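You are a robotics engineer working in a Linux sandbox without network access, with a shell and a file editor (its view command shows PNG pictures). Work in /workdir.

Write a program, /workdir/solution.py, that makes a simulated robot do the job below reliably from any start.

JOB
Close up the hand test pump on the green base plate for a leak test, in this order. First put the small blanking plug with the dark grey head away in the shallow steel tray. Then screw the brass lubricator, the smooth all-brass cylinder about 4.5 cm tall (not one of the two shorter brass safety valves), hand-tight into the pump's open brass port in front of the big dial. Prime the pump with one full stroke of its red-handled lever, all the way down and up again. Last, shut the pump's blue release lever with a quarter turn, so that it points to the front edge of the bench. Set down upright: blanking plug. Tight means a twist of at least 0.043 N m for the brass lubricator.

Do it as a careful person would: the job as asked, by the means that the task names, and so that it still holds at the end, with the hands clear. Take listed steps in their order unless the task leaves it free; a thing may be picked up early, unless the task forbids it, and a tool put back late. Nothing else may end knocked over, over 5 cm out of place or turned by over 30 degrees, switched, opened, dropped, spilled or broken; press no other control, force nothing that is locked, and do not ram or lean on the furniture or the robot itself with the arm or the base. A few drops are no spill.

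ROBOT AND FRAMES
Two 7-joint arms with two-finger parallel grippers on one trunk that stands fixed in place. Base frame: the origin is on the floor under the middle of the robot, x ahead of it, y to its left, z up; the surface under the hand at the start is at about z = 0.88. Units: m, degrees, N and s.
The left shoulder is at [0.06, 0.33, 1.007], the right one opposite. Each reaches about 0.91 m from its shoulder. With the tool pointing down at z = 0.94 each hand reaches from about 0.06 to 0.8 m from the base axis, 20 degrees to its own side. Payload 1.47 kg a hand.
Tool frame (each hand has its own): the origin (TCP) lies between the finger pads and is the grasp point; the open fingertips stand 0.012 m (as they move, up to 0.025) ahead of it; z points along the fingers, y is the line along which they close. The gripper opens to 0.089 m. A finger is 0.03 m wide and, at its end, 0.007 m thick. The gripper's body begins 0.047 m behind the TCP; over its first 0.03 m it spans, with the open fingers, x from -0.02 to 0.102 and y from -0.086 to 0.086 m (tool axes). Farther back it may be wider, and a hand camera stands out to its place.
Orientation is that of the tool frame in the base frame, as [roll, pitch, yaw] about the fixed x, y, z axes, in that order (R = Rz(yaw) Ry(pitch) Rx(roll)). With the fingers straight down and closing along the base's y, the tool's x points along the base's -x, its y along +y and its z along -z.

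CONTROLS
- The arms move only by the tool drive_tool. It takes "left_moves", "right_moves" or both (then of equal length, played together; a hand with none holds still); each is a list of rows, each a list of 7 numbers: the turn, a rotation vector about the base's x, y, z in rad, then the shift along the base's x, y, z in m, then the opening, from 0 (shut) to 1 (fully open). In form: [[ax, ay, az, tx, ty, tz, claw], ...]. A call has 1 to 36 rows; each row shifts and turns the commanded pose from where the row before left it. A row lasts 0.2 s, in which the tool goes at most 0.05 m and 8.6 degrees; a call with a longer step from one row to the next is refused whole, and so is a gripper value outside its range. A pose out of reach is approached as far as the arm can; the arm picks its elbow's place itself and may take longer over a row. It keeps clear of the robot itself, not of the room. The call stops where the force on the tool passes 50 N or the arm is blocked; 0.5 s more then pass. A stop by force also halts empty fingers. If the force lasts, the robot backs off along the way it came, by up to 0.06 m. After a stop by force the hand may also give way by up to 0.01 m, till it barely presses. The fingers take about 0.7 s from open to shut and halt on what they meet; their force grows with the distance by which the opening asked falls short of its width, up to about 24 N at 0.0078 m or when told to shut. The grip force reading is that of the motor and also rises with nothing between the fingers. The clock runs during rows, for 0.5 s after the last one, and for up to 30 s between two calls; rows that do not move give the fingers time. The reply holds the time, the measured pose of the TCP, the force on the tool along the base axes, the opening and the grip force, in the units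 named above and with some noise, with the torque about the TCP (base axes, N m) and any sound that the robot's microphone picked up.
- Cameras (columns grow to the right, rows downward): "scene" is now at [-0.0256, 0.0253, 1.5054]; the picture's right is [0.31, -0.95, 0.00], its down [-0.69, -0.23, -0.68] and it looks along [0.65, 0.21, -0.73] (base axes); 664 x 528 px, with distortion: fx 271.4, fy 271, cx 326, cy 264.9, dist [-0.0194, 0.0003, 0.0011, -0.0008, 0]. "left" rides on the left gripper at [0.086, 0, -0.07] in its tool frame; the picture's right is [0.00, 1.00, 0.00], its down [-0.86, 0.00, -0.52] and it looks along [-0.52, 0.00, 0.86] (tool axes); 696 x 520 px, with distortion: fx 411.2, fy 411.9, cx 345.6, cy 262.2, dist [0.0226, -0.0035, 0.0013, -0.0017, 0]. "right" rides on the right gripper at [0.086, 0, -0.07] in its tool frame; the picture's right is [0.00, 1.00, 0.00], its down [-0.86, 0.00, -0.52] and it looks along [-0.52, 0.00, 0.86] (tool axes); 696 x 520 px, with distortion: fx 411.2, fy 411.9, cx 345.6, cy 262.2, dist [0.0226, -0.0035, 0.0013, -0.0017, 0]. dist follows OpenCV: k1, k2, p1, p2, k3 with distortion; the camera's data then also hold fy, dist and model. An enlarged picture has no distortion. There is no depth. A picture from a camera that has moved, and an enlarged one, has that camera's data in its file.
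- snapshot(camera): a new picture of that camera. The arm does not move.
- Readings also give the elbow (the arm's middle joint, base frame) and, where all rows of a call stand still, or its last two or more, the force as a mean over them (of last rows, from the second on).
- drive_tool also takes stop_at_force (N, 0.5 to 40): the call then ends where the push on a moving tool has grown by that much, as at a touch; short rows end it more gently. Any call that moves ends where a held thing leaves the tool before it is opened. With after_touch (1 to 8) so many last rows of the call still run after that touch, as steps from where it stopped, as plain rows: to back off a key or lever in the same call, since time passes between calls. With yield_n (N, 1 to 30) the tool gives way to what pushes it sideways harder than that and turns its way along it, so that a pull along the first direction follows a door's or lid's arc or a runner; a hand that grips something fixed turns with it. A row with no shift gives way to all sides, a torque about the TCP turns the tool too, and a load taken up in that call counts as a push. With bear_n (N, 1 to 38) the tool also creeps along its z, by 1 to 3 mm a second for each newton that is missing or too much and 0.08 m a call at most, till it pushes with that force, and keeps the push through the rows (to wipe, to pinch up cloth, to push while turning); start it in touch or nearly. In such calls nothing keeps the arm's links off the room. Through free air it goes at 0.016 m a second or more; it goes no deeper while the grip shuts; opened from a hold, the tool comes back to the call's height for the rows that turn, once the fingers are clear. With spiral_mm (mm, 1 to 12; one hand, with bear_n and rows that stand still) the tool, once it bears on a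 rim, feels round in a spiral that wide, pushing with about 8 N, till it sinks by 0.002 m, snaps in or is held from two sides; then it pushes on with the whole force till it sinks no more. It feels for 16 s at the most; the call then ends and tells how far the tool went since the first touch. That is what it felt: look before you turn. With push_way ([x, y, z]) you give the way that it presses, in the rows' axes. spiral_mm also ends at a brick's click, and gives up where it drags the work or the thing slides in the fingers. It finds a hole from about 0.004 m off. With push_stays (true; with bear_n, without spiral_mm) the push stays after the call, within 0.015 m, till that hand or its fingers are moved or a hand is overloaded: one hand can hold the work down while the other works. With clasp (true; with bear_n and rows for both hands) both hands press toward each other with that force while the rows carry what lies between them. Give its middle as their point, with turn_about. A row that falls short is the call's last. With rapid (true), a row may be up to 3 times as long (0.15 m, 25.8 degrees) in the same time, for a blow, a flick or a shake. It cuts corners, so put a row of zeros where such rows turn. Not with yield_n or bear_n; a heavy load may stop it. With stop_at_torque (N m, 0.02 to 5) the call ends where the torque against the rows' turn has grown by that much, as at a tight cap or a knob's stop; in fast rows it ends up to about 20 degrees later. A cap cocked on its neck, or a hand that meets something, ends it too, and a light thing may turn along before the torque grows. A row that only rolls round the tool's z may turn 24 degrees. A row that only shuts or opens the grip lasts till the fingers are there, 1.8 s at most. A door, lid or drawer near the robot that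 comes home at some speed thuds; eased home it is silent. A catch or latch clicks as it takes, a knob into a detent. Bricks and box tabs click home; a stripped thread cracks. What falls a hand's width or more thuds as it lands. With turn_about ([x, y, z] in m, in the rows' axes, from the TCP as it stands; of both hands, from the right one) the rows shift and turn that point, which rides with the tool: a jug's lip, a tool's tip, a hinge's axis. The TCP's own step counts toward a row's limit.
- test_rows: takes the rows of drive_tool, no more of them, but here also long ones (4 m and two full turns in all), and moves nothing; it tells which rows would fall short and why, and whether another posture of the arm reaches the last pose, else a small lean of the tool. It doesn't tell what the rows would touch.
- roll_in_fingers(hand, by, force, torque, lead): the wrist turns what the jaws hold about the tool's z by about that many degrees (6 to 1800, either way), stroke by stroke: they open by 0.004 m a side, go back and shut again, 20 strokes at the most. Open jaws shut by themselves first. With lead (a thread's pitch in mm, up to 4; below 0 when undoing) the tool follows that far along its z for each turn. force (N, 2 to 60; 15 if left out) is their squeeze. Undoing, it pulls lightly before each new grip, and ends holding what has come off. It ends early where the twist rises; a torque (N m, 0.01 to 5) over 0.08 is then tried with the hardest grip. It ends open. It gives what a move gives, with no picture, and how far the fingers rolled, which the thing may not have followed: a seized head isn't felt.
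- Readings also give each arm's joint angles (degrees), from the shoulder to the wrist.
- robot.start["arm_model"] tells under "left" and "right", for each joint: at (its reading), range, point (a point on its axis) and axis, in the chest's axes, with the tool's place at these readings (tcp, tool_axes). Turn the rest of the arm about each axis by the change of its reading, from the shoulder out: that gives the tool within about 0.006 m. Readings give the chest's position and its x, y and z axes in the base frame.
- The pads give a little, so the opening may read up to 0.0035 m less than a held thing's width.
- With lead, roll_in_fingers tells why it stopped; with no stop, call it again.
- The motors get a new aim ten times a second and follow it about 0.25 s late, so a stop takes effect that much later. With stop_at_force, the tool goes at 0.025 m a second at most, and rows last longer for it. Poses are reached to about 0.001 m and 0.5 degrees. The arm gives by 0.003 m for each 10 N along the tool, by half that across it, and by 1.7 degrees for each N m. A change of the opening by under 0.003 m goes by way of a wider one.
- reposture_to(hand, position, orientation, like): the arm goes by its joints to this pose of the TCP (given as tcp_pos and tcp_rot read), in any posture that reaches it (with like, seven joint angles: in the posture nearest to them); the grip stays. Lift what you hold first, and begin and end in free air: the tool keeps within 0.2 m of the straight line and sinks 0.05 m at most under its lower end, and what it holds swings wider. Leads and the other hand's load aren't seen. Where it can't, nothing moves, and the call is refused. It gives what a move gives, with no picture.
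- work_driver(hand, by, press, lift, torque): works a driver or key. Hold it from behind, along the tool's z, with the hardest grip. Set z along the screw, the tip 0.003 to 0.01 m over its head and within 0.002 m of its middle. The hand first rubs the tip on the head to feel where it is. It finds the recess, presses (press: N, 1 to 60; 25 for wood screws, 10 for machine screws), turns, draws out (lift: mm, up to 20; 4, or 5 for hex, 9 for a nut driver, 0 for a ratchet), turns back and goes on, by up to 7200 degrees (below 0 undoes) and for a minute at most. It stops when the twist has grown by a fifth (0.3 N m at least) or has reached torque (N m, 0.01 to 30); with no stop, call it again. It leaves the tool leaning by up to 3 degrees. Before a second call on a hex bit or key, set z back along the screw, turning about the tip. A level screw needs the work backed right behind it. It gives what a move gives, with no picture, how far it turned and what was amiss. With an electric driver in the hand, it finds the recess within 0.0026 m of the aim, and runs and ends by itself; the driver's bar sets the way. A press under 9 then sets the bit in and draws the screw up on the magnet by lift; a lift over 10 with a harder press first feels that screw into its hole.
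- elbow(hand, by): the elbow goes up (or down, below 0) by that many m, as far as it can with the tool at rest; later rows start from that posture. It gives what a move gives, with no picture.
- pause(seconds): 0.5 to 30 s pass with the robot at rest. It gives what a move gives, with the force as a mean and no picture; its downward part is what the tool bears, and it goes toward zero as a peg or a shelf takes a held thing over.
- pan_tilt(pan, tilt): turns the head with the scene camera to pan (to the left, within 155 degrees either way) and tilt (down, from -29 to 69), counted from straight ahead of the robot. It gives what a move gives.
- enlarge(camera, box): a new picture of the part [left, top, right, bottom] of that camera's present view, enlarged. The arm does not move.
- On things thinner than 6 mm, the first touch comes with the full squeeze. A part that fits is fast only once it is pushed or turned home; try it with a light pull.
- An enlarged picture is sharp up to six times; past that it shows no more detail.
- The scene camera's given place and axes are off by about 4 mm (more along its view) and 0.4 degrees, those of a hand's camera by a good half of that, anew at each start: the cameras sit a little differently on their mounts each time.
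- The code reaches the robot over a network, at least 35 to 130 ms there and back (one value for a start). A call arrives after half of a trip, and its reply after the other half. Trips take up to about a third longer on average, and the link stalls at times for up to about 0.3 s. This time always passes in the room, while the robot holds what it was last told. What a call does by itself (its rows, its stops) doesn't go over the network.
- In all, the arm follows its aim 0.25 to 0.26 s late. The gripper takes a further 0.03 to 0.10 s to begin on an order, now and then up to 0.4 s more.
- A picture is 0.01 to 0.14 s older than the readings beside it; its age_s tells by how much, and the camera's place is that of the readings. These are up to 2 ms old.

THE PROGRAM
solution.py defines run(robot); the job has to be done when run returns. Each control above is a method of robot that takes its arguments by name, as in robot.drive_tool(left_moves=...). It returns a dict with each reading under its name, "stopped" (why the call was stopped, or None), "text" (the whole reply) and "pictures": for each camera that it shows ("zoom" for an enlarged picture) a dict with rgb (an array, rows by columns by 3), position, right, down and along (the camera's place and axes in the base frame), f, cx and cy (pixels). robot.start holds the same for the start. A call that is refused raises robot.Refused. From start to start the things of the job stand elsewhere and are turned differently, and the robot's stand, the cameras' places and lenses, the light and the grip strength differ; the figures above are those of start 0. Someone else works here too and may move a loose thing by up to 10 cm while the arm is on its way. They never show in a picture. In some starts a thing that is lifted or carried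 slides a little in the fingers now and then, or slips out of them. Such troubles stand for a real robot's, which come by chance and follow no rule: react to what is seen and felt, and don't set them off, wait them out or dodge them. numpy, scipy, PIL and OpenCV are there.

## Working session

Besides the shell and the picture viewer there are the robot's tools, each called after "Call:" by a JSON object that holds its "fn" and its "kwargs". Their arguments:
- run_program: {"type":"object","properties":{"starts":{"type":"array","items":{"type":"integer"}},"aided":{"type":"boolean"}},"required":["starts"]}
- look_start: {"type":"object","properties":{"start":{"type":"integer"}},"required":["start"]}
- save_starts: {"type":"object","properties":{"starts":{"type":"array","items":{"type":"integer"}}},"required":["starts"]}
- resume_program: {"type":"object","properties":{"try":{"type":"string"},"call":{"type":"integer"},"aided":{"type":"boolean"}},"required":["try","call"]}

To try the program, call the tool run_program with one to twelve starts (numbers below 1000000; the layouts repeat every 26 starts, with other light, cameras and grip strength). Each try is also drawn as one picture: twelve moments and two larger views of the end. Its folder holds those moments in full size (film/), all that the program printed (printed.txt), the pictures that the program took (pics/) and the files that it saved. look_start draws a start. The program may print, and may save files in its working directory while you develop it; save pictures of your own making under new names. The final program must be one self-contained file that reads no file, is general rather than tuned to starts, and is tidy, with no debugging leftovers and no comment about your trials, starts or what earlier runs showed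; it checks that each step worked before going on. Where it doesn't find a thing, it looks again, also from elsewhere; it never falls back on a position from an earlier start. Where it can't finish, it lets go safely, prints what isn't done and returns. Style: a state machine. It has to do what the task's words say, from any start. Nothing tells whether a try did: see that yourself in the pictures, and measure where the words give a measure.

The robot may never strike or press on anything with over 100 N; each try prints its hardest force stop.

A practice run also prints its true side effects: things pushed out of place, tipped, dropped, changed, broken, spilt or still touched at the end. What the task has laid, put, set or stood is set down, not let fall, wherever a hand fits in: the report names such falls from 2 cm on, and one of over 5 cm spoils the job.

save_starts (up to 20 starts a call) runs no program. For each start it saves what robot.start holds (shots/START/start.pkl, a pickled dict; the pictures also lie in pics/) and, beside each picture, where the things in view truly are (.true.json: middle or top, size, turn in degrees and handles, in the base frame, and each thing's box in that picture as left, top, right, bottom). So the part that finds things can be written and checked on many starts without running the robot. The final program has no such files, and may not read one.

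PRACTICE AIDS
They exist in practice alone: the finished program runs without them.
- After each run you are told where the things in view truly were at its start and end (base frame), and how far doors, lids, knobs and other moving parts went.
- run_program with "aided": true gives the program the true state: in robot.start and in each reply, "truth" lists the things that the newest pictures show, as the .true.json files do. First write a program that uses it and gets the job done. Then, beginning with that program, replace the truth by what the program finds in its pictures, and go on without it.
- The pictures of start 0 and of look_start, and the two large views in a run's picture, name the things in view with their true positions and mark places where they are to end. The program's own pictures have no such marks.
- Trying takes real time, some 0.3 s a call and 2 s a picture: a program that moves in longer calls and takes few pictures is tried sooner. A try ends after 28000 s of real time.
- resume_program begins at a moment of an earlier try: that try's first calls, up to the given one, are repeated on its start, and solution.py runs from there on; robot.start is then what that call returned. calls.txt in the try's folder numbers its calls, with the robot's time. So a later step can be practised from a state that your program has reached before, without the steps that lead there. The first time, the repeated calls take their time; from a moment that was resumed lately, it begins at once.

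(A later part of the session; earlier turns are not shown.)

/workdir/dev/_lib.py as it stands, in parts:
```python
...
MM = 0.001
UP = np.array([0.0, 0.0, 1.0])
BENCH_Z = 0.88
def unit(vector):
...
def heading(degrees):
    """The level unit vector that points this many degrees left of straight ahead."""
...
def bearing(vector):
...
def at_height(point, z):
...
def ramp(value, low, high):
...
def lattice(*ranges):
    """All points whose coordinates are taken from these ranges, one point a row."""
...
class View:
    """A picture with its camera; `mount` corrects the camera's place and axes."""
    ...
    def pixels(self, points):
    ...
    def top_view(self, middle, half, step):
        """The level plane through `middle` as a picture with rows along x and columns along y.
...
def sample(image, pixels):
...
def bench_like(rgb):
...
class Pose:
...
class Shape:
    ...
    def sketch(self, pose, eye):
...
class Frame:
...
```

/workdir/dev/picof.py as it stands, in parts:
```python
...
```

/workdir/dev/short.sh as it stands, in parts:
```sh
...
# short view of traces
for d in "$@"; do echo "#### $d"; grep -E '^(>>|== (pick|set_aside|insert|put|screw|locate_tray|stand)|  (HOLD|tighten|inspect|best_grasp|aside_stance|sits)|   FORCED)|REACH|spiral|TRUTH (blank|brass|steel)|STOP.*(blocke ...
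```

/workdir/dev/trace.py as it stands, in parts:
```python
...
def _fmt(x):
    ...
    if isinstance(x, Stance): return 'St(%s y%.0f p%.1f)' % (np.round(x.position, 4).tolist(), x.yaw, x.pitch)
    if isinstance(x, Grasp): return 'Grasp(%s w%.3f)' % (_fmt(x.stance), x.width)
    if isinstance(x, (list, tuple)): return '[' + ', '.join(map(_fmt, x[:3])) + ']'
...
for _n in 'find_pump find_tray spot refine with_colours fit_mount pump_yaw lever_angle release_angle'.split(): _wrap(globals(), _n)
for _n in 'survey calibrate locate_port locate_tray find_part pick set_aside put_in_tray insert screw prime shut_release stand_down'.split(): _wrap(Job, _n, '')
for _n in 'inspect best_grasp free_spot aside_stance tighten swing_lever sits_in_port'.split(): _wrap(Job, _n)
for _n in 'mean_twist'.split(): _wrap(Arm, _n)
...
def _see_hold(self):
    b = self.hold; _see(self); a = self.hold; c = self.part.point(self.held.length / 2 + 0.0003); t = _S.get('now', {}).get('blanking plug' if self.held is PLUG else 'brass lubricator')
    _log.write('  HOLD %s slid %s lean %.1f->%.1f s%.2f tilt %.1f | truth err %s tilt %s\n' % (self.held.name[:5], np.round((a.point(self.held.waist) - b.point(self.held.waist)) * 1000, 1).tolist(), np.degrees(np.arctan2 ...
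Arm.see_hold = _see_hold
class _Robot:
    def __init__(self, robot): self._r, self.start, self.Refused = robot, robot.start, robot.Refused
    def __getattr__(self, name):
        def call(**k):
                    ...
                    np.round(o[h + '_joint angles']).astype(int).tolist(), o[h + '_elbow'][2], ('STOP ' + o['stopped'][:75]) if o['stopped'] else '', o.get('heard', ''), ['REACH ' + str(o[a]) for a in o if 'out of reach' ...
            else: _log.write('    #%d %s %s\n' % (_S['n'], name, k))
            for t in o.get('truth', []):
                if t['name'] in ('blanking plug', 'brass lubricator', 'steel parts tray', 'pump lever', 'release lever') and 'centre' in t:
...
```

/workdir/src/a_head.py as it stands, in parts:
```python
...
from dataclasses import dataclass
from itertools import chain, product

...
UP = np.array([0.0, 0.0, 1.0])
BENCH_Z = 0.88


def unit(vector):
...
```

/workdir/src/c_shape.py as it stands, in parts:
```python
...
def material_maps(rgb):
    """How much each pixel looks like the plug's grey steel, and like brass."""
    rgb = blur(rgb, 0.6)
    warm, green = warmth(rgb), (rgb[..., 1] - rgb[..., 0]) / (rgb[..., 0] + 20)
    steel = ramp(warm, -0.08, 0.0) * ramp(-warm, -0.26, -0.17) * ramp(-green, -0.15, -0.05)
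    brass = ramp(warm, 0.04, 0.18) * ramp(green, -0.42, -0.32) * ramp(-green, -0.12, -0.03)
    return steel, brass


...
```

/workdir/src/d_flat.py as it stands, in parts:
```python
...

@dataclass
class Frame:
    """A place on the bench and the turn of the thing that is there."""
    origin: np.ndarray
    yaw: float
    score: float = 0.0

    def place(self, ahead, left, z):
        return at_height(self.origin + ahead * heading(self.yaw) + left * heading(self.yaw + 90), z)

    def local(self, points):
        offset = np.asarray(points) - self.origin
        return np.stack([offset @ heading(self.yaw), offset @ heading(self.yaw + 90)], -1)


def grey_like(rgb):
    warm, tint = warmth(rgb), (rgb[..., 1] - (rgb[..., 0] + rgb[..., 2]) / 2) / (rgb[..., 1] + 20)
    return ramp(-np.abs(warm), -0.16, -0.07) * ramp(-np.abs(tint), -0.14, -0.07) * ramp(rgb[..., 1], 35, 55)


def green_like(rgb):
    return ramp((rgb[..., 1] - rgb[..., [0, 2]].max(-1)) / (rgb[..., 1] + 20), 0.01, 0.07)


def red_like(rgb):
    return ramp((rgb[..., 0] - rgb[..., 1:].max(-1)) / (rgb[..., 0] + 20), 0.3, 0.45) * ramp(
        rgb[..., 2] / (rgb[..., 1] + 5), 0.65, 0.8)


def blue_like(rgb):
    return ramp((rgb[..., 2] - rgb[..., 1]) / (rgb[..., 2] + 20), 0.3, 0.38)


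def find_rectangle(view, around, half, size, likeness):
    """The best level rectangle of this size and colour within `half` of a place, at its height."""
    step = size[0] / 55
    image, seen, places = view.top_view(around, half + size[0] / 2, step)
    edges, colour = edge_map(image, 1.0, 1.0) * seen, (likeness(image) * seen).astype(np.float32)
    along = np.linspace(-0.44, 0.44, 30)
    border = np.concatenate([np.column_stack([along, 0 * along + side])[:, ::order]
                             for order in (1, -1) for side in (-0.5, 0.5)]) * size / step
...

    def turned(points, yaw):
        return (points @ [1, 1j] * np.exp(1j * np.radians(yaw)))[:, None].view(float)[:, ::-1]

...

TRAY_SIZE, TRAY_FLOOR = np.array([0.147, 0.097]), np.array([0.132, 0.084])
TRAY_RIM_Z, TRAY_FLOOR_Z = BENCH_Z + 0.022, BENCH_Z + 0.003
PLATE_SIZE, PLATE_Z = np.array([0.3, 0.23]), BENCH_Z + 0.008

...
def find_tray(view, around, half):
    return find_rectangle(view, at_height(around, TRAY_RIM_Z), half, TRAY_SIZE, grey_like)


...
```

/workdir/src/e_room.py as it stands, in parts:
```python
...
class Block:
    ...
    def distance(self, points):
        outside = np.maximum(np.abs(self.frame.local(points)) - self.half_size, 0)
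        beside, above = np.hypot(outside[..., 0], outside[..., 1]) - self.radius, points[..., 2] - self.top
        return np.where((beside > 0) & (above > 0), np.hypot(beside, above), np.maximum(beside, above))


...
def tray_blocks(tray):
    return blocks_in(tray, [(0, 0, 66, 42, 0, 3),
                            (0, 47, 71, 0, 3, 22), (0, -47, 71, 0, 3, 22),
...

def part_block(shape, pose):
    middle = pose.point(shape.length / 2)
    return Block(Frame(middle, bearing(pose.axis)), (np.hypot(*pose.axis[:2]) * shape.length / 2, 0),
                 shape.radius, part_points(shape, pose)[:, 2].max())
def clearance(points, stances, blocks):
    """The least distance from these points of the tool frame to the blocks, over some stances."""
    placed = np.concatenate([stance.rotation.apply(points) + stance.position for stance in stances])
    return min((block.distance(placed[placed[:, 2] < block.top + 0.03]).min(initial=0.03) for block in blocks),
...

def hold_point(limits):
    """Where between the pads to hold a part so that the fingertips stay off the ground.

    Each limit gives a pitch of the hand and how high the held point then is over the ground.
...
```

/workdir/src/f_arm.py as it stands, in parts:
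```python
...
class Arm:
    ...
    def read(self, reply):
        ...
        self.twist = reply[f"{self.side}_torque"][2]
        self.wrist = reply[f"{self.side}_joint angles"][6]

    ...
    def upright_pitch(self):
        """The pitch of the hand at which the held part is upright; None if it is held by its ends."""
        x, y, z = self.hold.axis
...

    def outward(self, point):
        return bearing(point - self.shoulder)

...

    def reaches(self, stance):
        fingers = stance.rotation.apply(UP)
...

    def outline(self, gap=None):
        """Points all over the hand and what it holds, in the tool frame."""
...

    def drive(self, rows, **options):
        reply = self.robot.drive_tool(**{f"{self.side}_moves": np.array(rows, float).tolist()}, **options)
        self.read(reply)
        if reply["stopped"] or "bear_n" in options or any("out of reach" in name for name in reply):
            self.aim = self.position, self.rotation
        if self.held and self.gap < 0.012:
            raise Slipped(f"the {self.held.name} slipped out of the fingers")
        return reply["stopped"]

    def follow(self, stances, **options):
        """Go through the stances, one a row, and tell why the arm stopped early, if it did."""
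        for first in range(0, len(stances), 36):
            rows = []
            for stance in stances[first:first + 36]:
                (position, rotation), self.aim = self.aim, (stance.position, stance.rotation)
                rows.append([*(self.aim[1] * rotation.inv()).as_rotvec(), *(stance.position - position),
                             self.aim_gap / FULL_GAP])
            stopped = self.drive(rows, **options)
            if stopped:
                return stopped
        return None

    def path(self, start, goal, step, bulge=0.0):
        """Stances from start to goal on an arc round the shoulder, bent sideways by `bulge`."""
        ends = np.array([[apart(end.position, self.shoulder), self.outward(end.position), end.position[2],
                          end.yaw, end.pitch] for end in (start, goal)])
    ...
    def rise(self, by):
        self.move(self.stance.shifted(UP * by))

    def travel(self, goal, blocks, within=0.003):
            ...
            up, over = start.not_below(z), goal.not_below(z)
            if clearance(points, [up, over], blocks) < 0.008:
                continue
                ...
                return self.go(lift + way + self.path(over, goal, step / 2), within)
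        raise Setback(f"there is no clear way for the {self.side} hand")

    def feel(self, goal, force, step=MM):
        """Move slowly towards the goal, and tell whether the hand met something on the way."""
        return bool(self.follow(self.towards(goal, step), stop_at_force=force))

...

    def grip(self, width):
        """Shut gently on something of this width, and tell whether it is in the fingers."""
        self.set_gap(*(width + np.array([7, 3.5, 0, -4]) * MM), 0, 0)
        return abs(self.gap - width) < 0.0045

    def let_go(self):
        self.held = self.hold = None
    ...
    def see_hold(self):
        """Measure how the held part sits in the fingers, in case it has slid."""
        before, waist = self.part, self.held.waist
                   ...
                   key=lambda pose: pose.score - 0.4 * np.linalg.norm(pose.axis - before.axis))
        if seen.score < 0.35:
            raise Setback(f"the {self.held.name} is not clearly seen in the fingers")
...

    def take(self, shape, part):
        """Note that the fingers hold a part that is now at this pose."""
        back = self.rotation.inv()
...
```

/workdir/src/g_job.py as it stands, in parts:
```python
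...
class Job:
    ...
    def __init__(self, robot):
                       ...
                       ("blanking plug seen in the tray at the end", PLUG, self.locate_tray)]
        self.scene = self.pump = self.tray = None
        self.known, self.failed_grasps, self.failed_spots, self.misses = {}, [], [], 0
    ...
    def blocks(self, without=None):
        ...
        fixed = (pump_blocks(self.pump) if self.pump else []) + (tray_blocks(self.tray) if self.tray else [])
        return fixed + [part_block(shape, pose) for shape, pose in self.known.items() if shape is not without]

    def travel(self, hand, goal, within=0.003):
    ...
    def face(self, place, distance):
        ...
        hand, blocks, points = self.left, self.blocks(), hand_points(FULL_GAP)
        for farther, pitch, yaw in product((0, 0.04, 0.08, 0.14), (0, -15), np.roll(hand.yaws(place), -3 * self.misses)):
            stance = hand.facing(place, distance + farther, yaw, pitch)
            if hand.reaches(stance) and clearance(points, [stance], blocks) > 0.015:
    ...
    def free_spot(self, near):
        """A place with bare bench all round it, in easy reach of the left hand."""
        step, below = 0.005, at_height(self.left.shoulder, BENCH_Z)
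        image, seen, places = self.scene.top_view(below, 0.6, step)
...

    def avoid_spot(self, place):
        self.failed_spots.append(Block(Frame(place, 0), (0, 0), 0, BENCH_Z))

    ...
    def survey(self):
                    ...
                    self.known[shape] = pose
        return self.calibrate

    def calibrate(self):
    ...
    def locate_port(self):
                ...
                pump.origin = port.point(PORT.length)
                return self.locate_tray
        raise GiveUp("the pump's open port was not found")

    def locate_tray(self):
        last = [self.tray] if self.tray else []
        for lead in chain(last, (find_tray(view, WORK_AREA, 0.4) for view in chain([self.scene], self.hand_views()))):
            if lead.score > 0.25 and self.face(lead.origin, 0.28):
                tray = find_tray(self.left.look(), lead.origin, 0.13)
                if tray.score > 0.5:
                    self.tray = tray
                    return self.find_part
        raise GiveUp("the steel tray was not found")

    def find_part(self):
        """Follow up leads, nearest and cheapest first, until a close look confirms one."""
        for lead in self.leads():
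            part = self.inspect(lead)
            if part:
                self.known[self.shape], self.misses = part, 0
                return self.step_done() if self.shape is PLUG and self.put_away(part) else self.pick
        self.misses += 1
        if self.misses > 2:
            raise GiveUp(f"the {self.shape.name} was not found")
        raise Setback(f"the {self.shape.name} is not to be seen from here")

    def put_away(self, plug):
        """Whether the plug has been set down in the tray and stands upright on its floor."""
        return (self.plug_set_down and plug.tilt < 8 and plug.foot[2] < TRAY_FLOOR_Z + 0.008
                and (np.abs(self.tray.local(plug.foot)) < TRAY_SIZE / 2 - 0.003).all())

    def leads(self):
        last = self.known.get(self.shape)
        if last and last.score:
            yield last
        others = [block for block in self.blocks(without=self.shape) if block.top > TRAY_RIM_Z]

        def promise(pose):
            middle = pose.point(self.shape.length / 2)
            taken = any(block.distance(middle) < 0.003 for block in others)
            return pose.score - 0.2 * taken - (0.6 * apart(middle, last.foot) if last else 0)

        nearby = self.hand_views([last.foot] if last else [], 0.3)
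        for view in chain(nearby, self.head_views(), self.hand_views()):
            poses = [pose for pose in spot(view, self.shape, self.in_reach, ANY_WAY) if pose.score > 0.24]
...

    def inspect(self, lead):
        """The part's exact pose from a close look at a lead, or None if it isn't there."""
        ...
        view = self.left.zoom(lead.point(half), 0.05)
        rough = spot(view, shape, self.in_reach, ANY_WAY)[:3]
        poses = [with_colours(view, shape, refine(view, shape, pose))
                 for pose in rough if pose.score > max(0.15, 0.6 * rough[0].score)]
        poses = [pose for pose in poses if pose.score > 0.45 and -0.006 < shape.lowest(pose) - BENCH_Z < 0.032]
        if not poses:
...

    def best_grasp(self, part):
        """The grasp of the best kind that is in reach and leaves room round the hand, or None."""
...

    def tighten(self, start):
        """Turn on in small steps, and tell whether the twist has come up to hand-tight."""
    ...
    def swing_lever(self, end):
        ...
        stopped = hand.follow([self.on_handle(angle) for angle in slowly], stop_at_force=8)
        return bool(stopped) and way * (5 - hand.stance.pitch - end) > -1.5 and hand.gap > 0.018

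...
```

```bash
cd /workdir; cat > dev/t_dark.py <<'E'
import sys; sys.path.insert(0,'dev')
from ds import *
import re
from picof import picmap
S=lib()
rows=[]
for run in sorted(glob.glob('runs/01[1-3]_*')):
    T=open(run+'/trace.txt').read(); M=picmap(run)
    mount=eval(re.search(r'fit_mount -> (.*)',T).group(1))
    plug=True; call=None
    for line in T.split('\n'):
        if 'Done: blanking plug stood' in line: plug=False
        if 'Done: release' in line: plug=True
        m=re.search(r'#(\d+) enlarge',line)
        if m: call=int(m.group(1))
        m=re.search(r'inspect -> Pose\((\[.*?\]) t(\d+) h(-?\d+) s([\d.]+)',line)
        if m and plug:
            v=S.View(loadpic(M[call]),mount); t=np.radians(float(m.group(2)))
            p=S.Pose(np.array(eval(m.group(1))),S.heading(float(m.group(3)))*np.sin(t)+S.UP*np.cos(t))
            skin,steel=S.PLUG.sketch(p,v.eye)[2:]
            g=S.sample(v.rgb[...,1],v.pixels(skin[steel]))
            rows.append((run[5:],call,int(m.group(2)),m.group(4),np.percentile(g,[10,50,90]).round().tolist(),np.median(v.rgb,(0,1)).tolist()))
seen={}
for r in rows:
    k=(r[0],r[2]>45,r[4][1]//25)
    if k not in seen: seen[k]=1; print(r)
E
python3 dev/t_dark.py; sed -n 1,30p dev/t_spot.py
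```

```text
('011_start0', 18, 0, '0.80', [45.0, 50.0, 59.0], [78.0, 109.0, 155.0])
('011_start0', 50, 90, '0.61', [59.0, 93.0, 148.0], [86.0, 120.0, 170.0])
('011_start0', 93, 88, '0.74', [38.0, 64.0, 82.0], [93.0, 126.0, 175.0])
('011_start0', 137, 0, '0.74', [42.0, 47.0, 55.0], [123.0, 118.0, 115.0])
('012_start1', 18, 0, '0.80', [29.0, 37.0, 43.0], [71.0, 104.0, 164.0])
('012_start1', 36, 0, '0.76', [15.0, 21.0, 27.0], [74.0, 78.0, 82.0])
('012_start10', 18, 0, '0.84', [49.0, 59.0, 67.0], [66.0, 94.0, 141.0])
('012_start10', 50, 0, '0.84', [100.0, 115.0, 125.0], [215.0, 210.0, 211.0])
('012_start3', 19, 0, '0.78', [58.0, 67.0, 77.0], [81.0, 110.0, 142.0])
('012_start3', 38, 0, '0.81', [98.0, 108.0, 118.0], [191.0, 190.0, 186.0])
('012_start6', 18, 0, '0.83', [53.0, 61.0, 68.0], [69.0, 96.0, 137.0])
('012_start6', 36, 0, '0.79', [67.0, 78.0, 88.0], [167.0, 167.0, 161.0])
('013_start0', 18, 0, '0.81', [43.0, 50.0, 59.0], [78.0, 109.0, 154.0])
('013_start0', 31, 88, '0.74', [25.0, 40.0, 54.0], [126.0, 120.0, 113.0])
('013_start2', 18, 0, '0.75', [57.0, 68.0, 79.0], [80.0, 110.0, 156.0])
('013_start2', 33, 8, '0.56', [165.0, 217.0, 219.0], [69.0, 90.0, 123.0])
('013_start2', 63, 0, '0.59', [203.0, 225.0, 227.0], [74.0, 95.0, 127.0])
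('013_start2', 278, 0, '0.58', [185.0, 196.0, 198.0], [64.0, 83.0, 111.0])
('013_start4', 18, 0, '0.79', [54.0, 60.0, 69.0], [76.0, 111.0, 162.0])
('013_start4', 31, 89, '0.61', [27.0, 36.0, 47.0], [57.0, 86.0, 131.0])
('013_start4', 60, 90, '0.70', [35.0, 56.0, 76.0], [54.0, 82.0, 123.0])
('013_start5', 18, 0, '0.76', [53.0, 60.0, 68.0], [78.0, 109.0, 157.0])
('013_start5', 31, 90, '0.66', [55.0, 87.0, 137.0], [83.0, 109.0, 153.0])
('013_start5', 46, 90, '0.65', [44.0, 74.0, 119.0], [70.0, 91.0, 129.0])
('013_start5', 84, 0, '0.80', [64.0, 77.0, 86.0], [81.0, 109.0, 154.0])
('013_start5', 107, 0, '0.82', [107.0, 128.0, 147.0], [203.0, 206.0, 205.0])
('013_start7', 19, 0, '0.83', [44.0, 50.0, 58.0], [64.0, 87.0, 125.0])
('013_start7', 34, 88, '0.69', [21.0, 37.0, 57.0], [59.0, 77.0, 110.0])
('013_start8', 18, 0, '0.84', [79.0, 95.0, 107.0], [88.0, 118.0, 163.0])
('013_start8', 44, 89, '0.66', [31.0, 50.0, 100.0], [159.0, 160.0, 156.0])
('013_start8', 88, 0, '0.81', [68.0, 74.0, 88.0], [168.0, 169.0, 163.0])
from ds import *
from truth import truth
import time
S=lib(); np.set_printoptions(precision=3,suppress=True,linewidth=200)
wanted=lambda P:(P[:,0]>0.1)&(np.hypot(P[:,0]-0.06,P[:,1]-0.33)<0.78)
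def test(tag,v,T):
    out=tag
    for nm,sh in (('blanking plug',S.PLUG),('brass lubricator',S.LUBRICATOR)):
        c=np.array(T[nm]['centre'])
        if not v.shows(c,15): out+=' | %-44s'%'-'; continue
        t0=time.time(); r=S.spot(v,sh,wanted); mid=lambda p:p.point(sh.length/2)
        good=[p for p in r if S.apart(mid(p),c)<0.02]; bad=[p for p in r if S.apart(mid(p),c)>=0.02]
        out+=' | %-44s'%('%s %s bad %s %.1fs'%('%.2f'%good[0].score if good else 'none','t%3d/%d'%(good[0].tilt,T[nm]['tilt']) if good else '','%.2f %s'%(bad[0].score,mid(bad[0])[:2].round(2)) if bad else '',time.time()-t0))
    print(out)
if sys.argv[1]=='shots':
  for s in range(0,26):
    test('%2d'%s,S.View(loadpic(f'/workdir/shots/{s}/pics/000_left.png')),truth(s))
else:
  for run in sorted(glob.glob('/workdir/runs/01[01]_*')):
    for l in dataset(run):
        if l['tag'].split()[0] in('scenezoom','survey2','fallen','hoverzoom'): test(run[-2:]+' %-12s'%l['tag'][:12],S.View(loadpic(l['file'])),l['truth'])
```

```bash
cd /workdir; cp -r src dev/src_v1; python3 - <<'E'
def sub(s, old, new):
    assert s.count(old) == 1, (s.count(old), old)
    return s.replace(old, new)
def between(s, a, b):
    i = s.index(a); return s[i:s.index(b, i)] if b else s[i:]

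# ---------------- shape
p='src/c_shape.py'; s=open(p).read()
s=sub(s,'''    steel = ramp(warm, -0.08, 0.0) * ramp(-warm, -0.26, -0.17) * ramp(-green, -0.15, -0.05)
''','''    grey = ramp(warm, -0.08, 0.0) * ramp(-warm, -0.26, -0.17) * ramp(-green, -0.15, -0.05)
''')
s=sub(s,'    return steel, brass\n','    return grey * ramp(-rgb[..., 1], -190, -150), brass\n')
s=sub(s,"like the plug's grey steel","like the plug's dark grey steel")
open(p,'w').write(s)

# ---------------- flat
p='src/d_flat.py'; s=open(p).read()
s=sub(s,'''TRAY_SIZE, TRAY_FLOOR = np.array([0.147, 0.097]), np.array([0.132, 0.084])
TRAY_RIM_Z, TRAY_FLOOR_Z = BENCH_Z + 0.022, BENCH_Z + 0.003
''','''TRAY_SIZE, TRAY_WALL = np.array([0.148, 0.098]), 0.003
TRAY_RIM_Z, TRAY_FLOOR_Z = BENCH_Z + 0.0205, BENCH_Z + 0.003
''')
s=sub(s,'''    return find_rectangle(view, at_height(around, TRAY_RIM_Z), half, TRAY_SIZE, grey_like)
''','''    """The tray's frame, first from its outline and then from both edges of its thin rim."""
    tray = find_rectangle(view, at_height(around, TRAY_RIM_Z), half, TRAY_SIZE, grey_like)
    points = np.array([tray.place(*spot, TRAY_RIM_Z) for wall in (-TRAY_WALL, TRAY_WALL)
                       for spot in BORDER * (TRAY_SIZE + wall)])
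    tangents = np.tile(np.repeat([heading(tray.yaw), heading(tray.yaw + 90)], len(BORDER) // 2, axis=0), (2, 1))
    shifts = lattice(np.arange(-8, 8.5, 0.5), np.arange(-8, 8.5, 0.5), [0]) * MM
    matches = edge_match(view, edge_map(view.rgb, 0.9, 1.0), points + shifts[:, None], tangents).mean(1)
    return Frame(tray.origin + shifts[matches.argmax()], tray.yaw, tray.score)
''')
s=sub(s,'''def find_rectangle(''','''# Points on the sides of a unit square: first the two sides along x, then the two along y.
BORDER = np.concatenate([lattice(np.linspace(-0.44, 0.44, 30), [-0.5, 0.5])[:, ::order] for order in (1, -1)])


def find_rectangle(''')
s=sub(s,between(s,'    along = np.linspace(-0.44','\n    def turned'),'''    border, inner = (points * size / step for points in (BORDER, lattice(*[np.linspace(-0.44, 0.44, 10)] * 2)))
    squareness = np.repeat([1, -1], len(border) // 2)
''')
open(p,'w').write(s)

# ---------------- room
p='src/e_room.py'; s=open(p).read()
s=sub(s,'''        beside, above = np.hypot(outside[..., 0], outside[..., 1]) - self.radius, points[..., 2] - self.top
        return np.where((beside > 0) & (above > 0), np.hypot(beside, above), np.maximum(beside, above))
''','''        return corner_distance(np.hypot(outside[..., 0], outside[..., 1]) - self.radius, points[..., 2] - self.top)


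class Clutter:
    """All that is neither bare bench nor known. It may be tall, so the gripper's body stays above it."""

    top, step = BENCH_Z + 0.07, 0.005

    def __init__(self, view, known):
        image, seen, self.places = view.top_view(WORK_AREA, 0.7, self.step)
        free = cv2.medianBlur(((bench_like(image) > 0.5) & seen).astype(np.uint8), 3)
        for block in known:
            free[block.distance(self.places) < 0.022] = 1
        self.room = self.step * (cv2.distanceTransform(free, cv2.DIST_L2, 5) - 0.5)

    def distance(self, points):
        cells = (points - self.places[0, 0])[..., 1::-1] / self.step
        return corner_distance(sample(self.room, cells), points[..., 2] - self.top)


def corner_distance(beside, above):
    return np.where((beside > 0) & (above > 0), np.hypot(beside, above), np.maximum(beside, above))
''')
s=sub(s,between(s,'    return blocks_in(tray,','\n\ndef part_block'),'''    return blocks_in(tray, [(0, 0, 73, 48, 0, 3),
                            (0, 48.5, 73.5, 0, 2, 22), (0, -48.5, 73.5, 0, 2, 22),
                            (73.5, 0, 0, 48.5, 2, 22), (-73.5, 0, 0, 48.5, 2, 22)])
''')
s=sub(s,between(s,'    placed = np.concatenate([stance.rotation','\n\ndef hold_point'),'''    placed = np.array([stance.rotation.apply(points) + stance.position for stance in stances])
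    body, least = points[:, 2] < -0.045, 0.03
    for block in blocks:
        near = (placed[..., 2] < block.top + least) & (body | isinstance(block, Block))
        least = block.distance(placed[near]).min(initial=least) if least > -0.01 else least
    return least
''')
s=s[:s.index('@dataclass\nclass Grasp')]+'''@dataclass
class Grasp:
    """A way to take a part `width` wide and to put it down at pitch `end`. A low rank is a good one.

    A width of zero stands for a nudge: the shut fingertips roll the part to where it can be taken.
    """
    stance: Stance
    width: float
    gap: float
    end: float
    rank: float

    @property
    def fingertips(self):
        tips = [[0, side * self.gap / 2, FINGERTIP] for side in (-1, 1)]
        return self.stance.rotation.apply(tips) + self.stance.position


def grasps(shape, part, yaws):
    """All ways to take a part.

    A quarter turn of the hand stands a lying part up, and lays an inverted one down. A part
    that leaves no room for that is taken any way round, to be moved to where there is room.
    """
    lowest = shape.lowest(part)

    def stance_at(height, yaw, pitch, *limits, aside=0.0):
        point = part.point(height)
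        return Stance.bringing(hold_point([(pitch, point[2] - lowest), *limits]) + [aside, 0, 0], point, yaw, pitch)

    def square_on(yaw, pitch, end, rank):
        waist, then_high = (shape.length - 0.021, shape.radius) if part.tilt > 150 else (shape.waist, shape.waist)
        stance = stance_at(waist, yaw, pitch, *[(end, then_high)] * (end != pitch))
        return Grasp(stance, 2 * shape.radius, 2 * shape.radius + 0.016, end, rank)

    if part.tilt < 10:
        yield from (square_on(yaw, lean, lean, abs(lean) / 12) for lean in (0, -12, -24) for yaw in yaws)
    elif part.tilt > 150:
        for pitch, end, rank in ((LOW_PITCH, HIGH_PITCH, 0), (HIGH_PITCH, LOW_PITCH, 0), (0, 0, 1)):
            yield from (square_on(yaw, pitch, end, rank) for yaw in yaws)
    else:
        head, share = bearing(part.axis), min(part.tilt / 90, 1)
        yield square_on(head + 180, LOW_PITCH * share, HIGH_PITCH * share, 0)
        yield square_on(head, HIGH_PITCH * share, LOW_PITCH * share, 0)
        for turn, lean, aside in product(range(0, 360, 15), (0, 25), np.array([0, 5, -5, 10, -10]) * MM):
            cos, sin, _ = heading(turn)
            along = (shape.length / 2 - shape.heights) * np.hypot(*part.axis[:2]) * sin
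            low, high = (along - shape.radii * abs(cos)).min(), (along + shape.radii * abs(cos)).max()
            stance = stance_at(shape.length / 2, head + turn, lean, aside=aside)
            yield Grasp(stance.shifted((low + high) / 2 * heading(head + turn + 90)), high - low, high - low + 0.009,
                        lean, 1 + abs(sin * cos) + lean / 40 + abs(aside) / 0.02)
        crown = part.point(shape.waist) + UP * (shape.radius + FINGERTIP)
        for yaw, aside in product((head + 90, head + 270), (0, 0.008, -0.008)):
            yield Grasp(Stance(crown + aside * heading(yaw), yaw), 0, 0, 0, 2.2 + abs(aside) / 0.02)
'''
open(p,'w').write(s)

# ---------------- arm
p='src/f_arm.py'; s=open(p).read()
s=sub(s,'''        self.wrist = reply''','''        self.elbow = reply[f"{self.side}_elbow"][2]
        self.wrist = reply''')
s=sub(s,between(s,'    def reaches(self','    def outline('),'''    def spans(self, stance):
        """Whether the arm is neither stretched nor folded up in this stance."""
        fingers = stance.rotation.apply(UP)
        flange = stance.position - 0.247 * fingers - self.shoulder
        along = flange @ fingers
        span = np.hypot(along, np.linalg.norm(flange - along * fingers) - 0.076)
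        return span < 0.635 and np.linalg.norm(flange) > 0.205 and np.hypot(*flange[:2]) > 0.12

    def reaches(self, stance):
        slack = 8 + abs(stance.pitch) / 2
        return self.spans(stance) and slack <= self.winding(stance) <= 360 - slack

    def in_span(self, stance):
        """The stance, moved towards or away from the shoulder as far as the arm needs."""
        out = heading(self.outward(stance.position))
        moved = (stance.shifted(way * by * out) for by in np.arange(0, 0.2, 0.005) for way in (-1, 1))
        return next(filter(self.spans, moved), stance)

''')
s=sub(s,between(s,'    def drive(self','    def path('),'''    def drive(self, rows, **options):
        """Run rows of turn, shift and opening, and tell whether the arm stopped early."""
        rows = np.array(rows, float)
        reply = self.robot.drive_tool(**{f"{self.side}_moves": rows.tolist()}, **options)
        self.read(reply)
        stopped = bool(reply["stopped"]) or any("out of reach" in name for name in reply)
        for row in rows:
            self.aim = self.aim[0] + row[3:6], Rotation.from_rotvec(row[:3]) * self.aim[1]
        if stopped or "bear_n" in options:
            self.aim = self.position, self.rotation
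        if self.held and self.gap < 0.012:
            raise Slipped(f"the {self.held.name} slipped out of the fingers")
        return stopped

    def follow(self, stances, **options):
        """Go through the stances, and tell whether the arm stopped early."""
        rows, (position, rotation) = [], self.aim
        for stance in stances:
            turn, shift = (stance.rotation * rotation.inv()).as_rotvec(), stance.position - position
            pieces = int(max(np.linalg.norm(turn) / 0.145, np.linalg.norm(shift) / 0.049)) + 1
            rows += [[*turn / pieces, *shift / pieces, self.aim_gap / FULL_GAP]] * pieces
            position, rotation = stance.position, stance.rotation
        return any(self.drive(rows[first:first + 36], **options) for first in range(0, len(rows), 36))

''')
s=sub(s,'''        self.move(self.stance.shifted(UP * by))
''','''        self.move(self.in_span(self.stance.shifted(UP * by)))

    def lift_elbow(self):
        if self.elbow < 1.17:
            self.read(self.robot.elbow(hand=self.side, by=0.2))
''')
s=sub(s,between(s,'            if clearance(points, [up, over]','        raise Setback(f"there is no clear'),'''            if clearance(points, [self.in_span(up), self.in_span(over)], blocks) < 0.008:
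                continue
            way = [self.in_span(stance) for stance in self.path(up, over, step, bulge)]
            if clearance(points, way, blocks) >= 0.008:
                lift = self.path(start, up, step) if z > start.position[2] else []
                self.go([*map(self.in_span, lift), *way, *map(self.in_span, self.path(over, goal, step / 2))], within)
                return self.lift_elbow()
''')
s=sub(s,'return bool(self.follow(self.towards(goal, step), stop_at_force=force))','return self.follow(self.towards(goal, step), stop_at_force=force)')
s=sub(s,between(s,'    def grip(self','    def let_go'),'''    def grip(self, width):
        """Shut gently on something of this width, and tell whether it is in the fingers."""
        self.set_gap(*np.arange(min(self.aim_gap - 0.0035, width + 0.007), width - 0.005, -0.0035), 0, 0)
        return min(width - 0.0045, 0.019) < self.gap < width + 0.0045

''')
s=sub(s,'"""Measure how the held part sits in the fingers, in case it has slid."""','"""Measure how the held part sits in the fingers, in case it has slid; False if it isn\'t seen."""')
s=sub(s,between(s,'        if seen.score < 0.35:','\n    def take('),'''        if seen.score > 0.35:
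            self.take(self.held, Pose(seen.foot - self.depth_error * unit(middle - view.eye), seen.axis, seen.score))
        return seen.score > 0.35
''')
open(p,'w').write(s)
E
grep -n "WORK_AREA" src/*.py | head -3
```

```text
src/e_room.py:69:        image, seen, self.places = view.top_view(WORK_AREA, 0.7, self.step)
src/g_job.py:3:WORK_AREA = np.array([0.48, 0.12, BENCH_Z])
src/g_job.py:125:        pump = find_pump(self.scene, WORK_AREA, 0.35)
```

```bash
cd /workdir; python3 - <<'E'
def sub(s, old, new):
    assert s.count(old) == 1, (s.count(old), old)
    return s.replace(old, new)
def between(s, a, b):
    i = s.index(a); return s[i:s.index(b, i)] if b else s[i:]
p='src/a_head.py'; s=open(p).read()
s=sub(s,'import chain, product','import chain, islice, product')
s=sub(s,'BENCH_Z = 0.88\n','BENCH_Z = 0.88\nWORK_AREA = np.array([0.48, 0.12, BENCH_Z])\n')
open(p,'w').write(s)
p='src/e_room.py'; s=open(p).read()
s=sub(s,' if least > -0.01 else least','')
open(p,'w').write(s)
p='src/f_arm.py'; s=open(p).read()
s=sub(s,between(s,'        """The pitch of the hand at which','\n    def outward'),'''        """The pitch of the hand that stands the held part up; None if the hand cannot do that."""
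        x, y, z = self.hold.axis
        pitch = float(np.degrees(np.arctan2(x, -z)))
        return pitch if abs(y) < 0.12 and LOW_PITCH - 8 < pitch < HIGH_PITCH + 10 else None
''')
open(p,'w').write(s)

p='src/g_job.py'; s=open(p).read()
s=sub(s,'WORK_AREA = np.array([0.48, 0.12, BENCH_Z])\n','')
s=sub(s,between(s,'        self.scene = self.pump','\n    @property'),'''        self.scene = self.pump = self.tray = self.clutter = self.grasp = None
        self.known = {}  # where each part was last seen
        self.placed = False  # whether the part last handled was set down in the tray, or tightened
        self.misses, self.doubted, self.tried_tips, self.failed_spots = 0, [], [], []
''')
s=sub(s,'''        return fixed + [part_block(shape, pose) for shape, pose in self.known.items() if shape is not without]
''','''        parts = [part_block(shape, pose) for shape, pose in self.known.items() if shape is not without]
        return fixed + parts + ([self.clutter] if self.clutter else [])
''')
s=sub(s,'''        for farther, pitch, yaw in product((0, 0.04, 0.08, 0.14), (0, -15), np.roll(hand.yaws(place), -3 * self.misses)):
''','''        yaws = np.roll(hand.yaws(place), -3 * self.misses)
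        for farther, pitch, yaw in product((0, 0.04, 0.08, 0.14), (0, -15), yaws):
''')
s=sub(s,between(s,'        step, below = 0.005','\n    def avoid_spot'),'''        below = at_height(self.left.shoulder, BENCH_Z)
        places = below + lattice(np.arange(0, 0.6, 0.005), np.arange(-0.6, 0.45, 0.005), [0])
        room = np.min([block.distance(places) for block in self.blocks(without=self.left.held) + self.failed_spots], 0)
        awkward = np.maximum(np.abs(np.linalg.norm(places - below, axis=1) - 0.37) - 0.08, 0)
        return places[np.argmin(awkward + 0.12 * np.linalg.norm(places - near, axis=1) - np.minimum(room, 0.1))]
''')
s=sub(s,'''        pump = find_pump(self.scene, WORK_AREA, 0.35)
        self.pump = pump if pump.score > 0.08 else None
''','''        pump, tray = find_pump(self.scene, WORK_AREA, 0.35), find_tray(self.scene, WORK_AREA, 0.4)
        self.pump, self.tray = pump if pump.score > 0.08 else None, tray if tray.score > 0.25 else None
''')
s=sub(s,'''        return self.calibrate
''','''        self.clutter = Clutter(self.scene, self.blocks())
        return self.calibrate
''')
s=sub(s,'''                return self.locate_tray
        raise GiveUp("the pump's''','''                return self.locate_tray if self.shape is PLUG else self.find_part
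        raise GiveUp("the pump's''')
s=sub(s,between(s,'    def locate_tray(self):','    def inspect(self'),'''    def locate_tray(self):
        last = [self.tray] if self.tray else []
        for lead in chain(last, (find_tray(view, WORK_AREA, 0.4) for view in self.hand_views())):
            if lead.score > 0.25 and self.face(lead.origin, 0.28):
                tray = find_tray(self.left.look(), lead.origin, 0.13)
                if tray.score > 0.45:
                    self.tray = tray
                    return self.find_part
        self.miss("steel tray")

    def miss(self, name):
        """Search again from other sides, but not for ever."""
        self.misses += 1
        self.doubted.clear()
        if self.misses > 3:
            raise GiveUp(f"the {name} was not found where the hand can get at it")
        raise Setback(f"the {name} is not to be seen from here")

    def find_part(self):
        """Follow up leads until a close look confirms one, and choose what to do with the part there."""
        for lead in self.leads():
            part = self.inspect(lead)
            if part and sum(apart(part.foot, place) < 0.01 for place in self.doubted) < 2:
                self.known[self.shape] = part
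                if self.at_home(part) and self.placed:
                    return self.step_done()
                return self.straddle if self.at_home(part) and self.shape is LUBRICATOR else self.pick
        self.miss(self.shape.name)

    def at_home(self, part):
        """Whether the plug stands upright on the tray's floor, or the lubricator upright in the port."""
        if self.shape is PLUG:
            inside = (np.abs(self.tray.local(part.foot)) < TRAY_SIZE / 2 - TRAY_WALL).all()
            return part.tilt < 8 and inside and part.foot[2] < TRAY_FLOOR_Z + 0.008
        return part.tilt < 8 and apart(part.foot, self.pump.origin) < 0.005 and part.foot[2] < PORT_TOP_Z - 0.002

    def leads(self):
        """Rough poses worth a close look, the nearest and cheapest first."""
        last, half = self.known.get(self.shape), self.shape.length / 2
        if last and last.score:
            yield last
        solid, followed = [block for block in pump_blocks(self.pump) if block.top > PLATE_Z], []

        def promise(pose):
            taken = any(block.distance(pose.point(half)) < 0.003 for block in solid)
            return pose.score - 0.2 * taken - (0.6 * apart(pose.point(half), last.foot) if last else 0)

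        def fresh(pose):
            return pose.score > 0.24 and all(apart(pose.point(half), place) > 0.02 for place in followed)

        nearby = self.hand_views([last.foot] if last else [], 0.3)
        for view in chain(nearby, self.head_views(), self.hand_views()):
            poses = sorted(spot(view, self.shape, self.in_reach, ANY_WAY), key=promise, reverse=True)
            for pose in islice(filter(fresh, poses), 2):
                followed.append(pose.point(half))
                yield pose

''')
s=sub(s,between(s,'        rough = spot(view, shape, self.in_reach, ANY_WAY)[:3]','        poses = [pose for pose in poses if pose.score > 0.45'),'''        rough = spot(view, shape, self.in_reach, ANY_WAY)[:3]
        starts = [lead] + [pose for pose in rough if pose.score > max(0.15, 0.6 * rough[0].score)]
        poses = [with_colours(view, shape, refine(view, shape, pose)) for pose in starts]
''')
s=sub(s,between(s,'    def best_grasp(self','    def tighten(self'),'''    def obstacles(self, ground):
        """What stands up from the ground on which the part is to be handled."""
        return [block for block in self.blocks(without=self.shape) if block.top > ground + 0.002]

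    def best_grasp(self, part):
        """The grasp in reach that is of a good kind, has room and is unlike those that failed; or None."""
        hand, blocks = self.left, self.obstacles(self.shape.lowest(part))
        best, least = None, np.inf
        for grasp in sorted(grasps(self.shape, part, hand.yaws(part.foot)), key=lambda grasp: grasp.rank):
            stance = grasp.stance
            cost = grasp.rank + 1.5 * sum(min(apart(tip, tried) for tip in grasp.fingertips) < 0.012
                                          for tried in self.tried_tips)
            if cost >= least or not (hand.reaches(stance) and hand.reaches(stance.shifted(0.05 * UP))):
                continue
            room = clearance(hand_points(grasp.gap), [stance], blocks)
            cost += max(0.01 - room, 0) / 0.004
            if part.tilt < 10 and not self.home_stance(stance.rotation.inv().apply(part.foot - stance.position),
                                                       grasp.end):
                cost += 3
            if room > -0.004 and cost < least:
                best, least = grasp, cost
        return best

    def pick(self):
        hand, shape, part = self.left, self.shape, self.known[self.shape]
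        grasp = self.grasp = self.best_grasp(part)
        if grasp is None:
            print(f"Setback: the hand cannot get at the {shape.name}.")
            self.doubted += [part.foot] * 2
            return self.find_part
        self.tried_tips += list(grasp.fingertips)
        hand.set_gap(grasp.gap)
        self.travel(hand, grasp.stance.shifted(0.05 * UP), within=0.0015)
        if not grasp.width:
            return self.nudge
        if hand.feel(grasp.stance, 4, 0.004):
            print(f"Setback: the fingers met something on their way to the {shape.name}.")
        elif self.take_hold(part):
            self.placed, self.misses, self.doubted, self.tried_tips = False, 0, [], []
            return self.route()
        else:
            print(f"Setback: the {shape.name} was not where the fingers expected it.")
            self.doubted.append(part.foot)
        hand.rise(0.05)
        return self.find_part

    def take_hold(self, part):
        """See that the part is between the fingers, grip it, and tell whether they have it."""
        hand, middle = self.left, part.point(self.shape.length / 2)
        hand.move(self.grasp.stance, within=0.001)
        view = hand.zoom(middle, 0.04)
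        seen = refine(view, self.shape, part)
        error = seen.point(self.shape.length / 2) - middle
        if seen.score < 0.3 or np.linalg.norm(error) > 0.005:
            return False
        if not hand.grip(self.grasp.width):
            hand.set_gap(self.grasp.gap)
            return False
        hand.take(self.shape, part)
        hand.depth_error = error @ unit(middle - view.eye)
        return True

    def nudge(self):
        """Roll a wedged part towards open ground under the shut fingertips."""
        hand, part, crown = self.left, self.known[self.shape], self.grasp.stance
        points, blocks = part_points(self.shape, part), self.obstacles(self.shape.lowest(part))
        bare = unit(at_height(self.free_spot(part.foot) - part.foot, 0))

        def room(way):
            return sum(min(block.distance(points + 0.012 * way).min(), 0.02) for block in blocks) + 0.002 * way @ bare

        if hand.feel(crown.shifted(-0.005 * UP), 2.5, 0.0015) and hand.position[2] < crown.position[2] + 0.004:
            way = max(map(heading, range(0, 360, 20)), key=room)
            hand.drive([[0, 0, 0, *(0.002 * way), 0]] * 11, bear_n=4)
        hand.rise(0.05)
        return self.find_part

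    def route(self):
        """Choose where the held part goes: to its place if it can be stood there, else to bare bench."""
        if not self.delivery():
            return self.set_aside
        return self.put_in_tray if self.shape is PLUG else self.insert

    def roomy(self, stances):
        """Those of the stances that the left hand reaches and can open in."""
        hand, points, blocks = self.left, hand_points(2 * self.shape.radius + 0.016), self.obstacles(TRAY_FLOOR_Z)
        return (stance for stance in stances if hand.reaches(stance) and hand.reaches(stance.shifted(0.035 * UP))
                and clearance(points, [stance], blocks) > 0.008)

    def home_stance(self, foot_in_tool, pitch):
        """A stance that stands the plug near the tray's middle, or holds the lubricator over the port; or None."""
        if self.shape is PLUG:
            feet = [self.tray.place(along, 0, TRAY_FLOOR_Z) for along in (0, 0.015, -0.015, 0.03, -0.03)]
            yaws = self.left.yaws(feet[0])
        else:
            feet, yaws = [self.pump.origin + 0.006 * UP], self.pump.yaw + np.arange(5, 230, 20)
        return next(self.roomy(Stance.bringing(foot_in_tool, foot, yaw, pitch) for foot in feet for yaw in yaws), None)

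    def delivery(self):
        """The home stance for the part as it is held now, or None."""
        pitch = self.left.upright_pitch
        return None if pitch is None else self.home_stance(self.left.hold.foot, pitch)

    def aside_stance(self, place):
        """A stance that stands the held part at a place, or else lays it so that it can be stood up."""
        hand, shape, pitch = self.left, self.shape, self.left.upright_pitch

        def put(yaw):
            stance = Stance.bringing(hand.hold.point(shape.length / 2), place, yaw,
                                     self.grasp.end if pitch is None else pitch)
            return stance.shifted(UP * (BENCH_Z - shape.lowest(hand.hold.moved(stance.rotation, stance.position))))

        def handy(stance):
            ways = grasps(shape, hand.hold.moved(stance.rotation, stance.position), hand.yaws(place))
            return any(self.roomy(grasp.stance for grasp in islice(ways, 2)))

        stances = list(self.roomy(map(put, hand.yaws(place))))
        if not stances:
            self.avoid_spot(place)
            raise Setback(f"there is no room to put the {shape.name} down there")
        return next(filter(handy, stances), stances[0])

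    def set_down(self, stance, slack):
        """Lower the held part until it touches; let go, and say so, only if that is at the right height."""
        hand = self.left
        hand.move(stance.shifted(0.03 * UP), within=0.002)
        touched = hand.feel(stance.shifted(0.007 * UP), 2.5, 0.003) or hand.feel(stance.shifted(-slack * UP), 2.5)
        if not touched or hand.position[2] > stance.position[2] + slack:
            print(f"Setback: the {self.shape.name} did not touch down where it should.")
            hand.rise(0.02)
            return False
        self.known[self.shape] = hand.part
        hand.let_go()
        hand.rise(0.05)
        return True

    def set_aside(self):
        """Put the held part down on bare bench, to be taken anew."""
        place = self.free_spot(self.left.position)
        self.travel(self.left, self.aside_stance(place).shifted(0.03 * UP))
        if self.left.upright_pitch is not None:
            self.left.see_hold()
        if not self.set_down(self.aside_stance(place), 0.012):
            self.avoid_spot(place)
            return self.set_aside
        return self.locate_tray if self.shape is PLUG else self.locate_port

    def put_in_tray(self):
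        hand = self.left
        self.travel(hand, self.delivery().shifted(0.03 * UP))
        tray = find_tray(hand.look(), self.tray.origin, 0.12)
        if tray.score > 0.4 and apart(tray.origin, self.tray.origin) > 0.012:
            print("Setback: the tray is not where it was.")
            self.tray = tray
            return self.route()
        stance = hand.see_hold() and self.delivery()
        if not stance:
            return self.set_aside
        self.travel(hand, stance.shifted(0.03 * UP))
        self.placed = self.set_down(stance, 0.007)
        return self.locate_tray if self.placed else self.set_aside

    # ----- the port

    def insert(self):
        """Stand the lubricator in the port, feeling round for the hole if it meets the rim."""
        hand = self.left
        self.travel(hand, self.delivery().shifted(0.006 * UP))
        over = hand.see_hold() and self.delivery()
        if not over:
            return self.set_aside
        hand.move(over, within=0.0007)
        hand.feel(over.shifted(-0.015 * UP), 3)
        if hand.part.foot[2] > PORT_TOP_Z - 0.0035:
            hand.drive([[0] * 7] * 3, bear_n=5, spiral_mm=6, push_way=[0, 0, -1])
        if hand.part.foot[2] > PORT_TOP_Z - 0.0025 or apart(hand.part.foot, self.pump.origin) > 0.005:
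            print("Setback: the lubricator did not go into the port.")
            hand.rise(0.015)
            return self.set_aside
        hand.let_go()
        self.known[LUBRICATOR] = Pose(at_height(self.pump.origin, PORT_SEAT_Z), UP, 1.0)
        if abs(over.pitch) < 15 and abs(over.yaw - self.pump.yaw) < 30:
            return self.screw
        hand.rise(0.05)
        return self.straddle

    def stroke(self):
        """The stances of one turning stroke, within the room that the dial and the wrist leave."""
        centre = at_height(self.pump.origin, PORT_SEAT_Z + LUBRICATOR.length - MM)
        first, last = self.pump.yaw + 26, max(self.pump.yaw - 20, self.left.outward(centre) + 12)
        return [Stance(centre, yaw) for yaw in np.linspace(first, last, 12)]

    def straddle(self):
        """Bring the open fingers down from above round the lubricator in the port."""
        hand, start = self.left, self.stroke()[0]
        hand.set_gap(2 * LUBRICATOR.radius + 0.016)
        self.travel(hand, start.shifted(0.05 * UP), within=0.0015)
        if not hand.feel(start, 4, 0.004):
            return self.screw
        print("Setback: the fingers met something on their way to the lubricator.")
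        hand.rise(0.05)
        return self.find_part

    def screw(self):
        """Turn the lubricator in, stroke by stroke, until it is tight."""
        hand, width, stroke = self.left, 2 * LUBRICATOR.radius, self.stroke()
        snug, after = False, self.pick
        for _ in range(32):
            hand.set_gap(width + 0.011)
            hand.move(stroke[0], within=0.0012)
            if self.placed or not hand.grip(width):
                after = self.find_part
                break
            if snug:
                self.placed, snug = self.tighten(stroke[0]), False
            else:
                snug = hand.follow(stroke[1:], stop_at_torque=0.1)
        if not self.placed:
            print("Setback: the lubricator has not come tight.")
        hand.set_gap(width + 0.016)
        hand.rise(0.06)
        return after

''')
s=sub(s,'return bool(stopped) and way','return stopped and way')
open(p,'w').write(s)
E
sed -i 's/ tighten swing_lever sits_in_port/ tighten swing_lever take_hold/; s/ put_in_tray insert screw/ nudge straddle put_in_tray insert screw/' dev/trace.py
python3 - <<'E'
p='/workdir/dev/trace.py'; s=open(p).read()
s=s.replace("b = self.hold; _see(self); a = self.hold;","b = self.hold; ok = _see(self); a = self.hold;").replace("t and t[1]))\nArm.see_hold","t and t[1]))\n    return ok\nArm.see_hold")
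s=s.replace("'Grasp(%s w%.3f)' % (_fmt(x.stance), x.width)","'Grasp(%s w%.3f rank %.1f)' % (_fmt(x.stance), x.width, x.rank)")
s=s.replace("else: _log.write('    #%d %s %s\\n' % (_S['n'], name, k))","else: _log.write('    #%d %s %s %s\\n' % (_S['n'], name, k, (o['left_elbow'], o['left_tcp_pos'], o['stopped']) if name == 'elbow' else ''))")
open(p,'w').write(s)
E
cat > dev/quick.py <<'E'

# ======================= development: stop after the lubricator is in the port
def _quick(self):
    _log.write('== screw (quick) call %d\n' % _S['n'])
    self.left.set_gap(0.035); self.left.move(self.stroke()[0], within=0.0012)
    self.placed = self.left.grip(0.024); self.left.set_gap(0.04); self.left.rise(0.06)
    del self.agenda[1:]
    return self.find_part
Job.screw = _quick
E
sed -i 's/== (pick|set_aside|insert|put|screw|locate_tray|stand)/== (nudge|straddle|set_aside|insert|put|screw|stand)/; s/|aside_stance|sits)/)/; s/REACH|spiral/REACH|elbow|spiral/' dev/short.sh
dev/build.sh dev/trace.py dev/sweep.py; python3 dev/t_tray.py >/dev/null; python3 - <<'E'
import sys; sys.path.insert(0,'/workdir/dev')
from t_tray import *
for run,v,t,f in cases(): 
    r=S.find_tray(v,t,0.13); print(run,np.round((r.origin-t)[:2]*1000,1),round(r.yaw,1),round(r.score,2))
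E
```

```text
1656 solution.py
runs/011_start0 [1.1 0.6] -0.8 0.85
runs/012_start1 [ 1.4 -0.2] 102.0 0.76
runs/012_start10 [-1.   0.1] 171.3 0.93
runs/012_start3 [ 0.6 -0.3] 145.6 0.9
runs/012_start6 [0.  1.3] 70.8 0.91
runs/013_start0 [-1.  -1.3] -0.8 0.84
runs/013_start2 [ 0.3 -0.7] 134.4 0.92
runs/013_start4 [0.4 0.5] 69.6 0.85
runs/013_start5 [0.4 0.3] 152.9 0.91
runs/013_start7 [-0.6 -0.4] 7.4 0.84
runs/013_start8 [-1.5 -1.7] 119.7 0.9
runs/014_start2 [ 0.2 -0.7] 134.4 0.92
runs/014_start7 [-0.7 -0.4] 7.6 0.84
```

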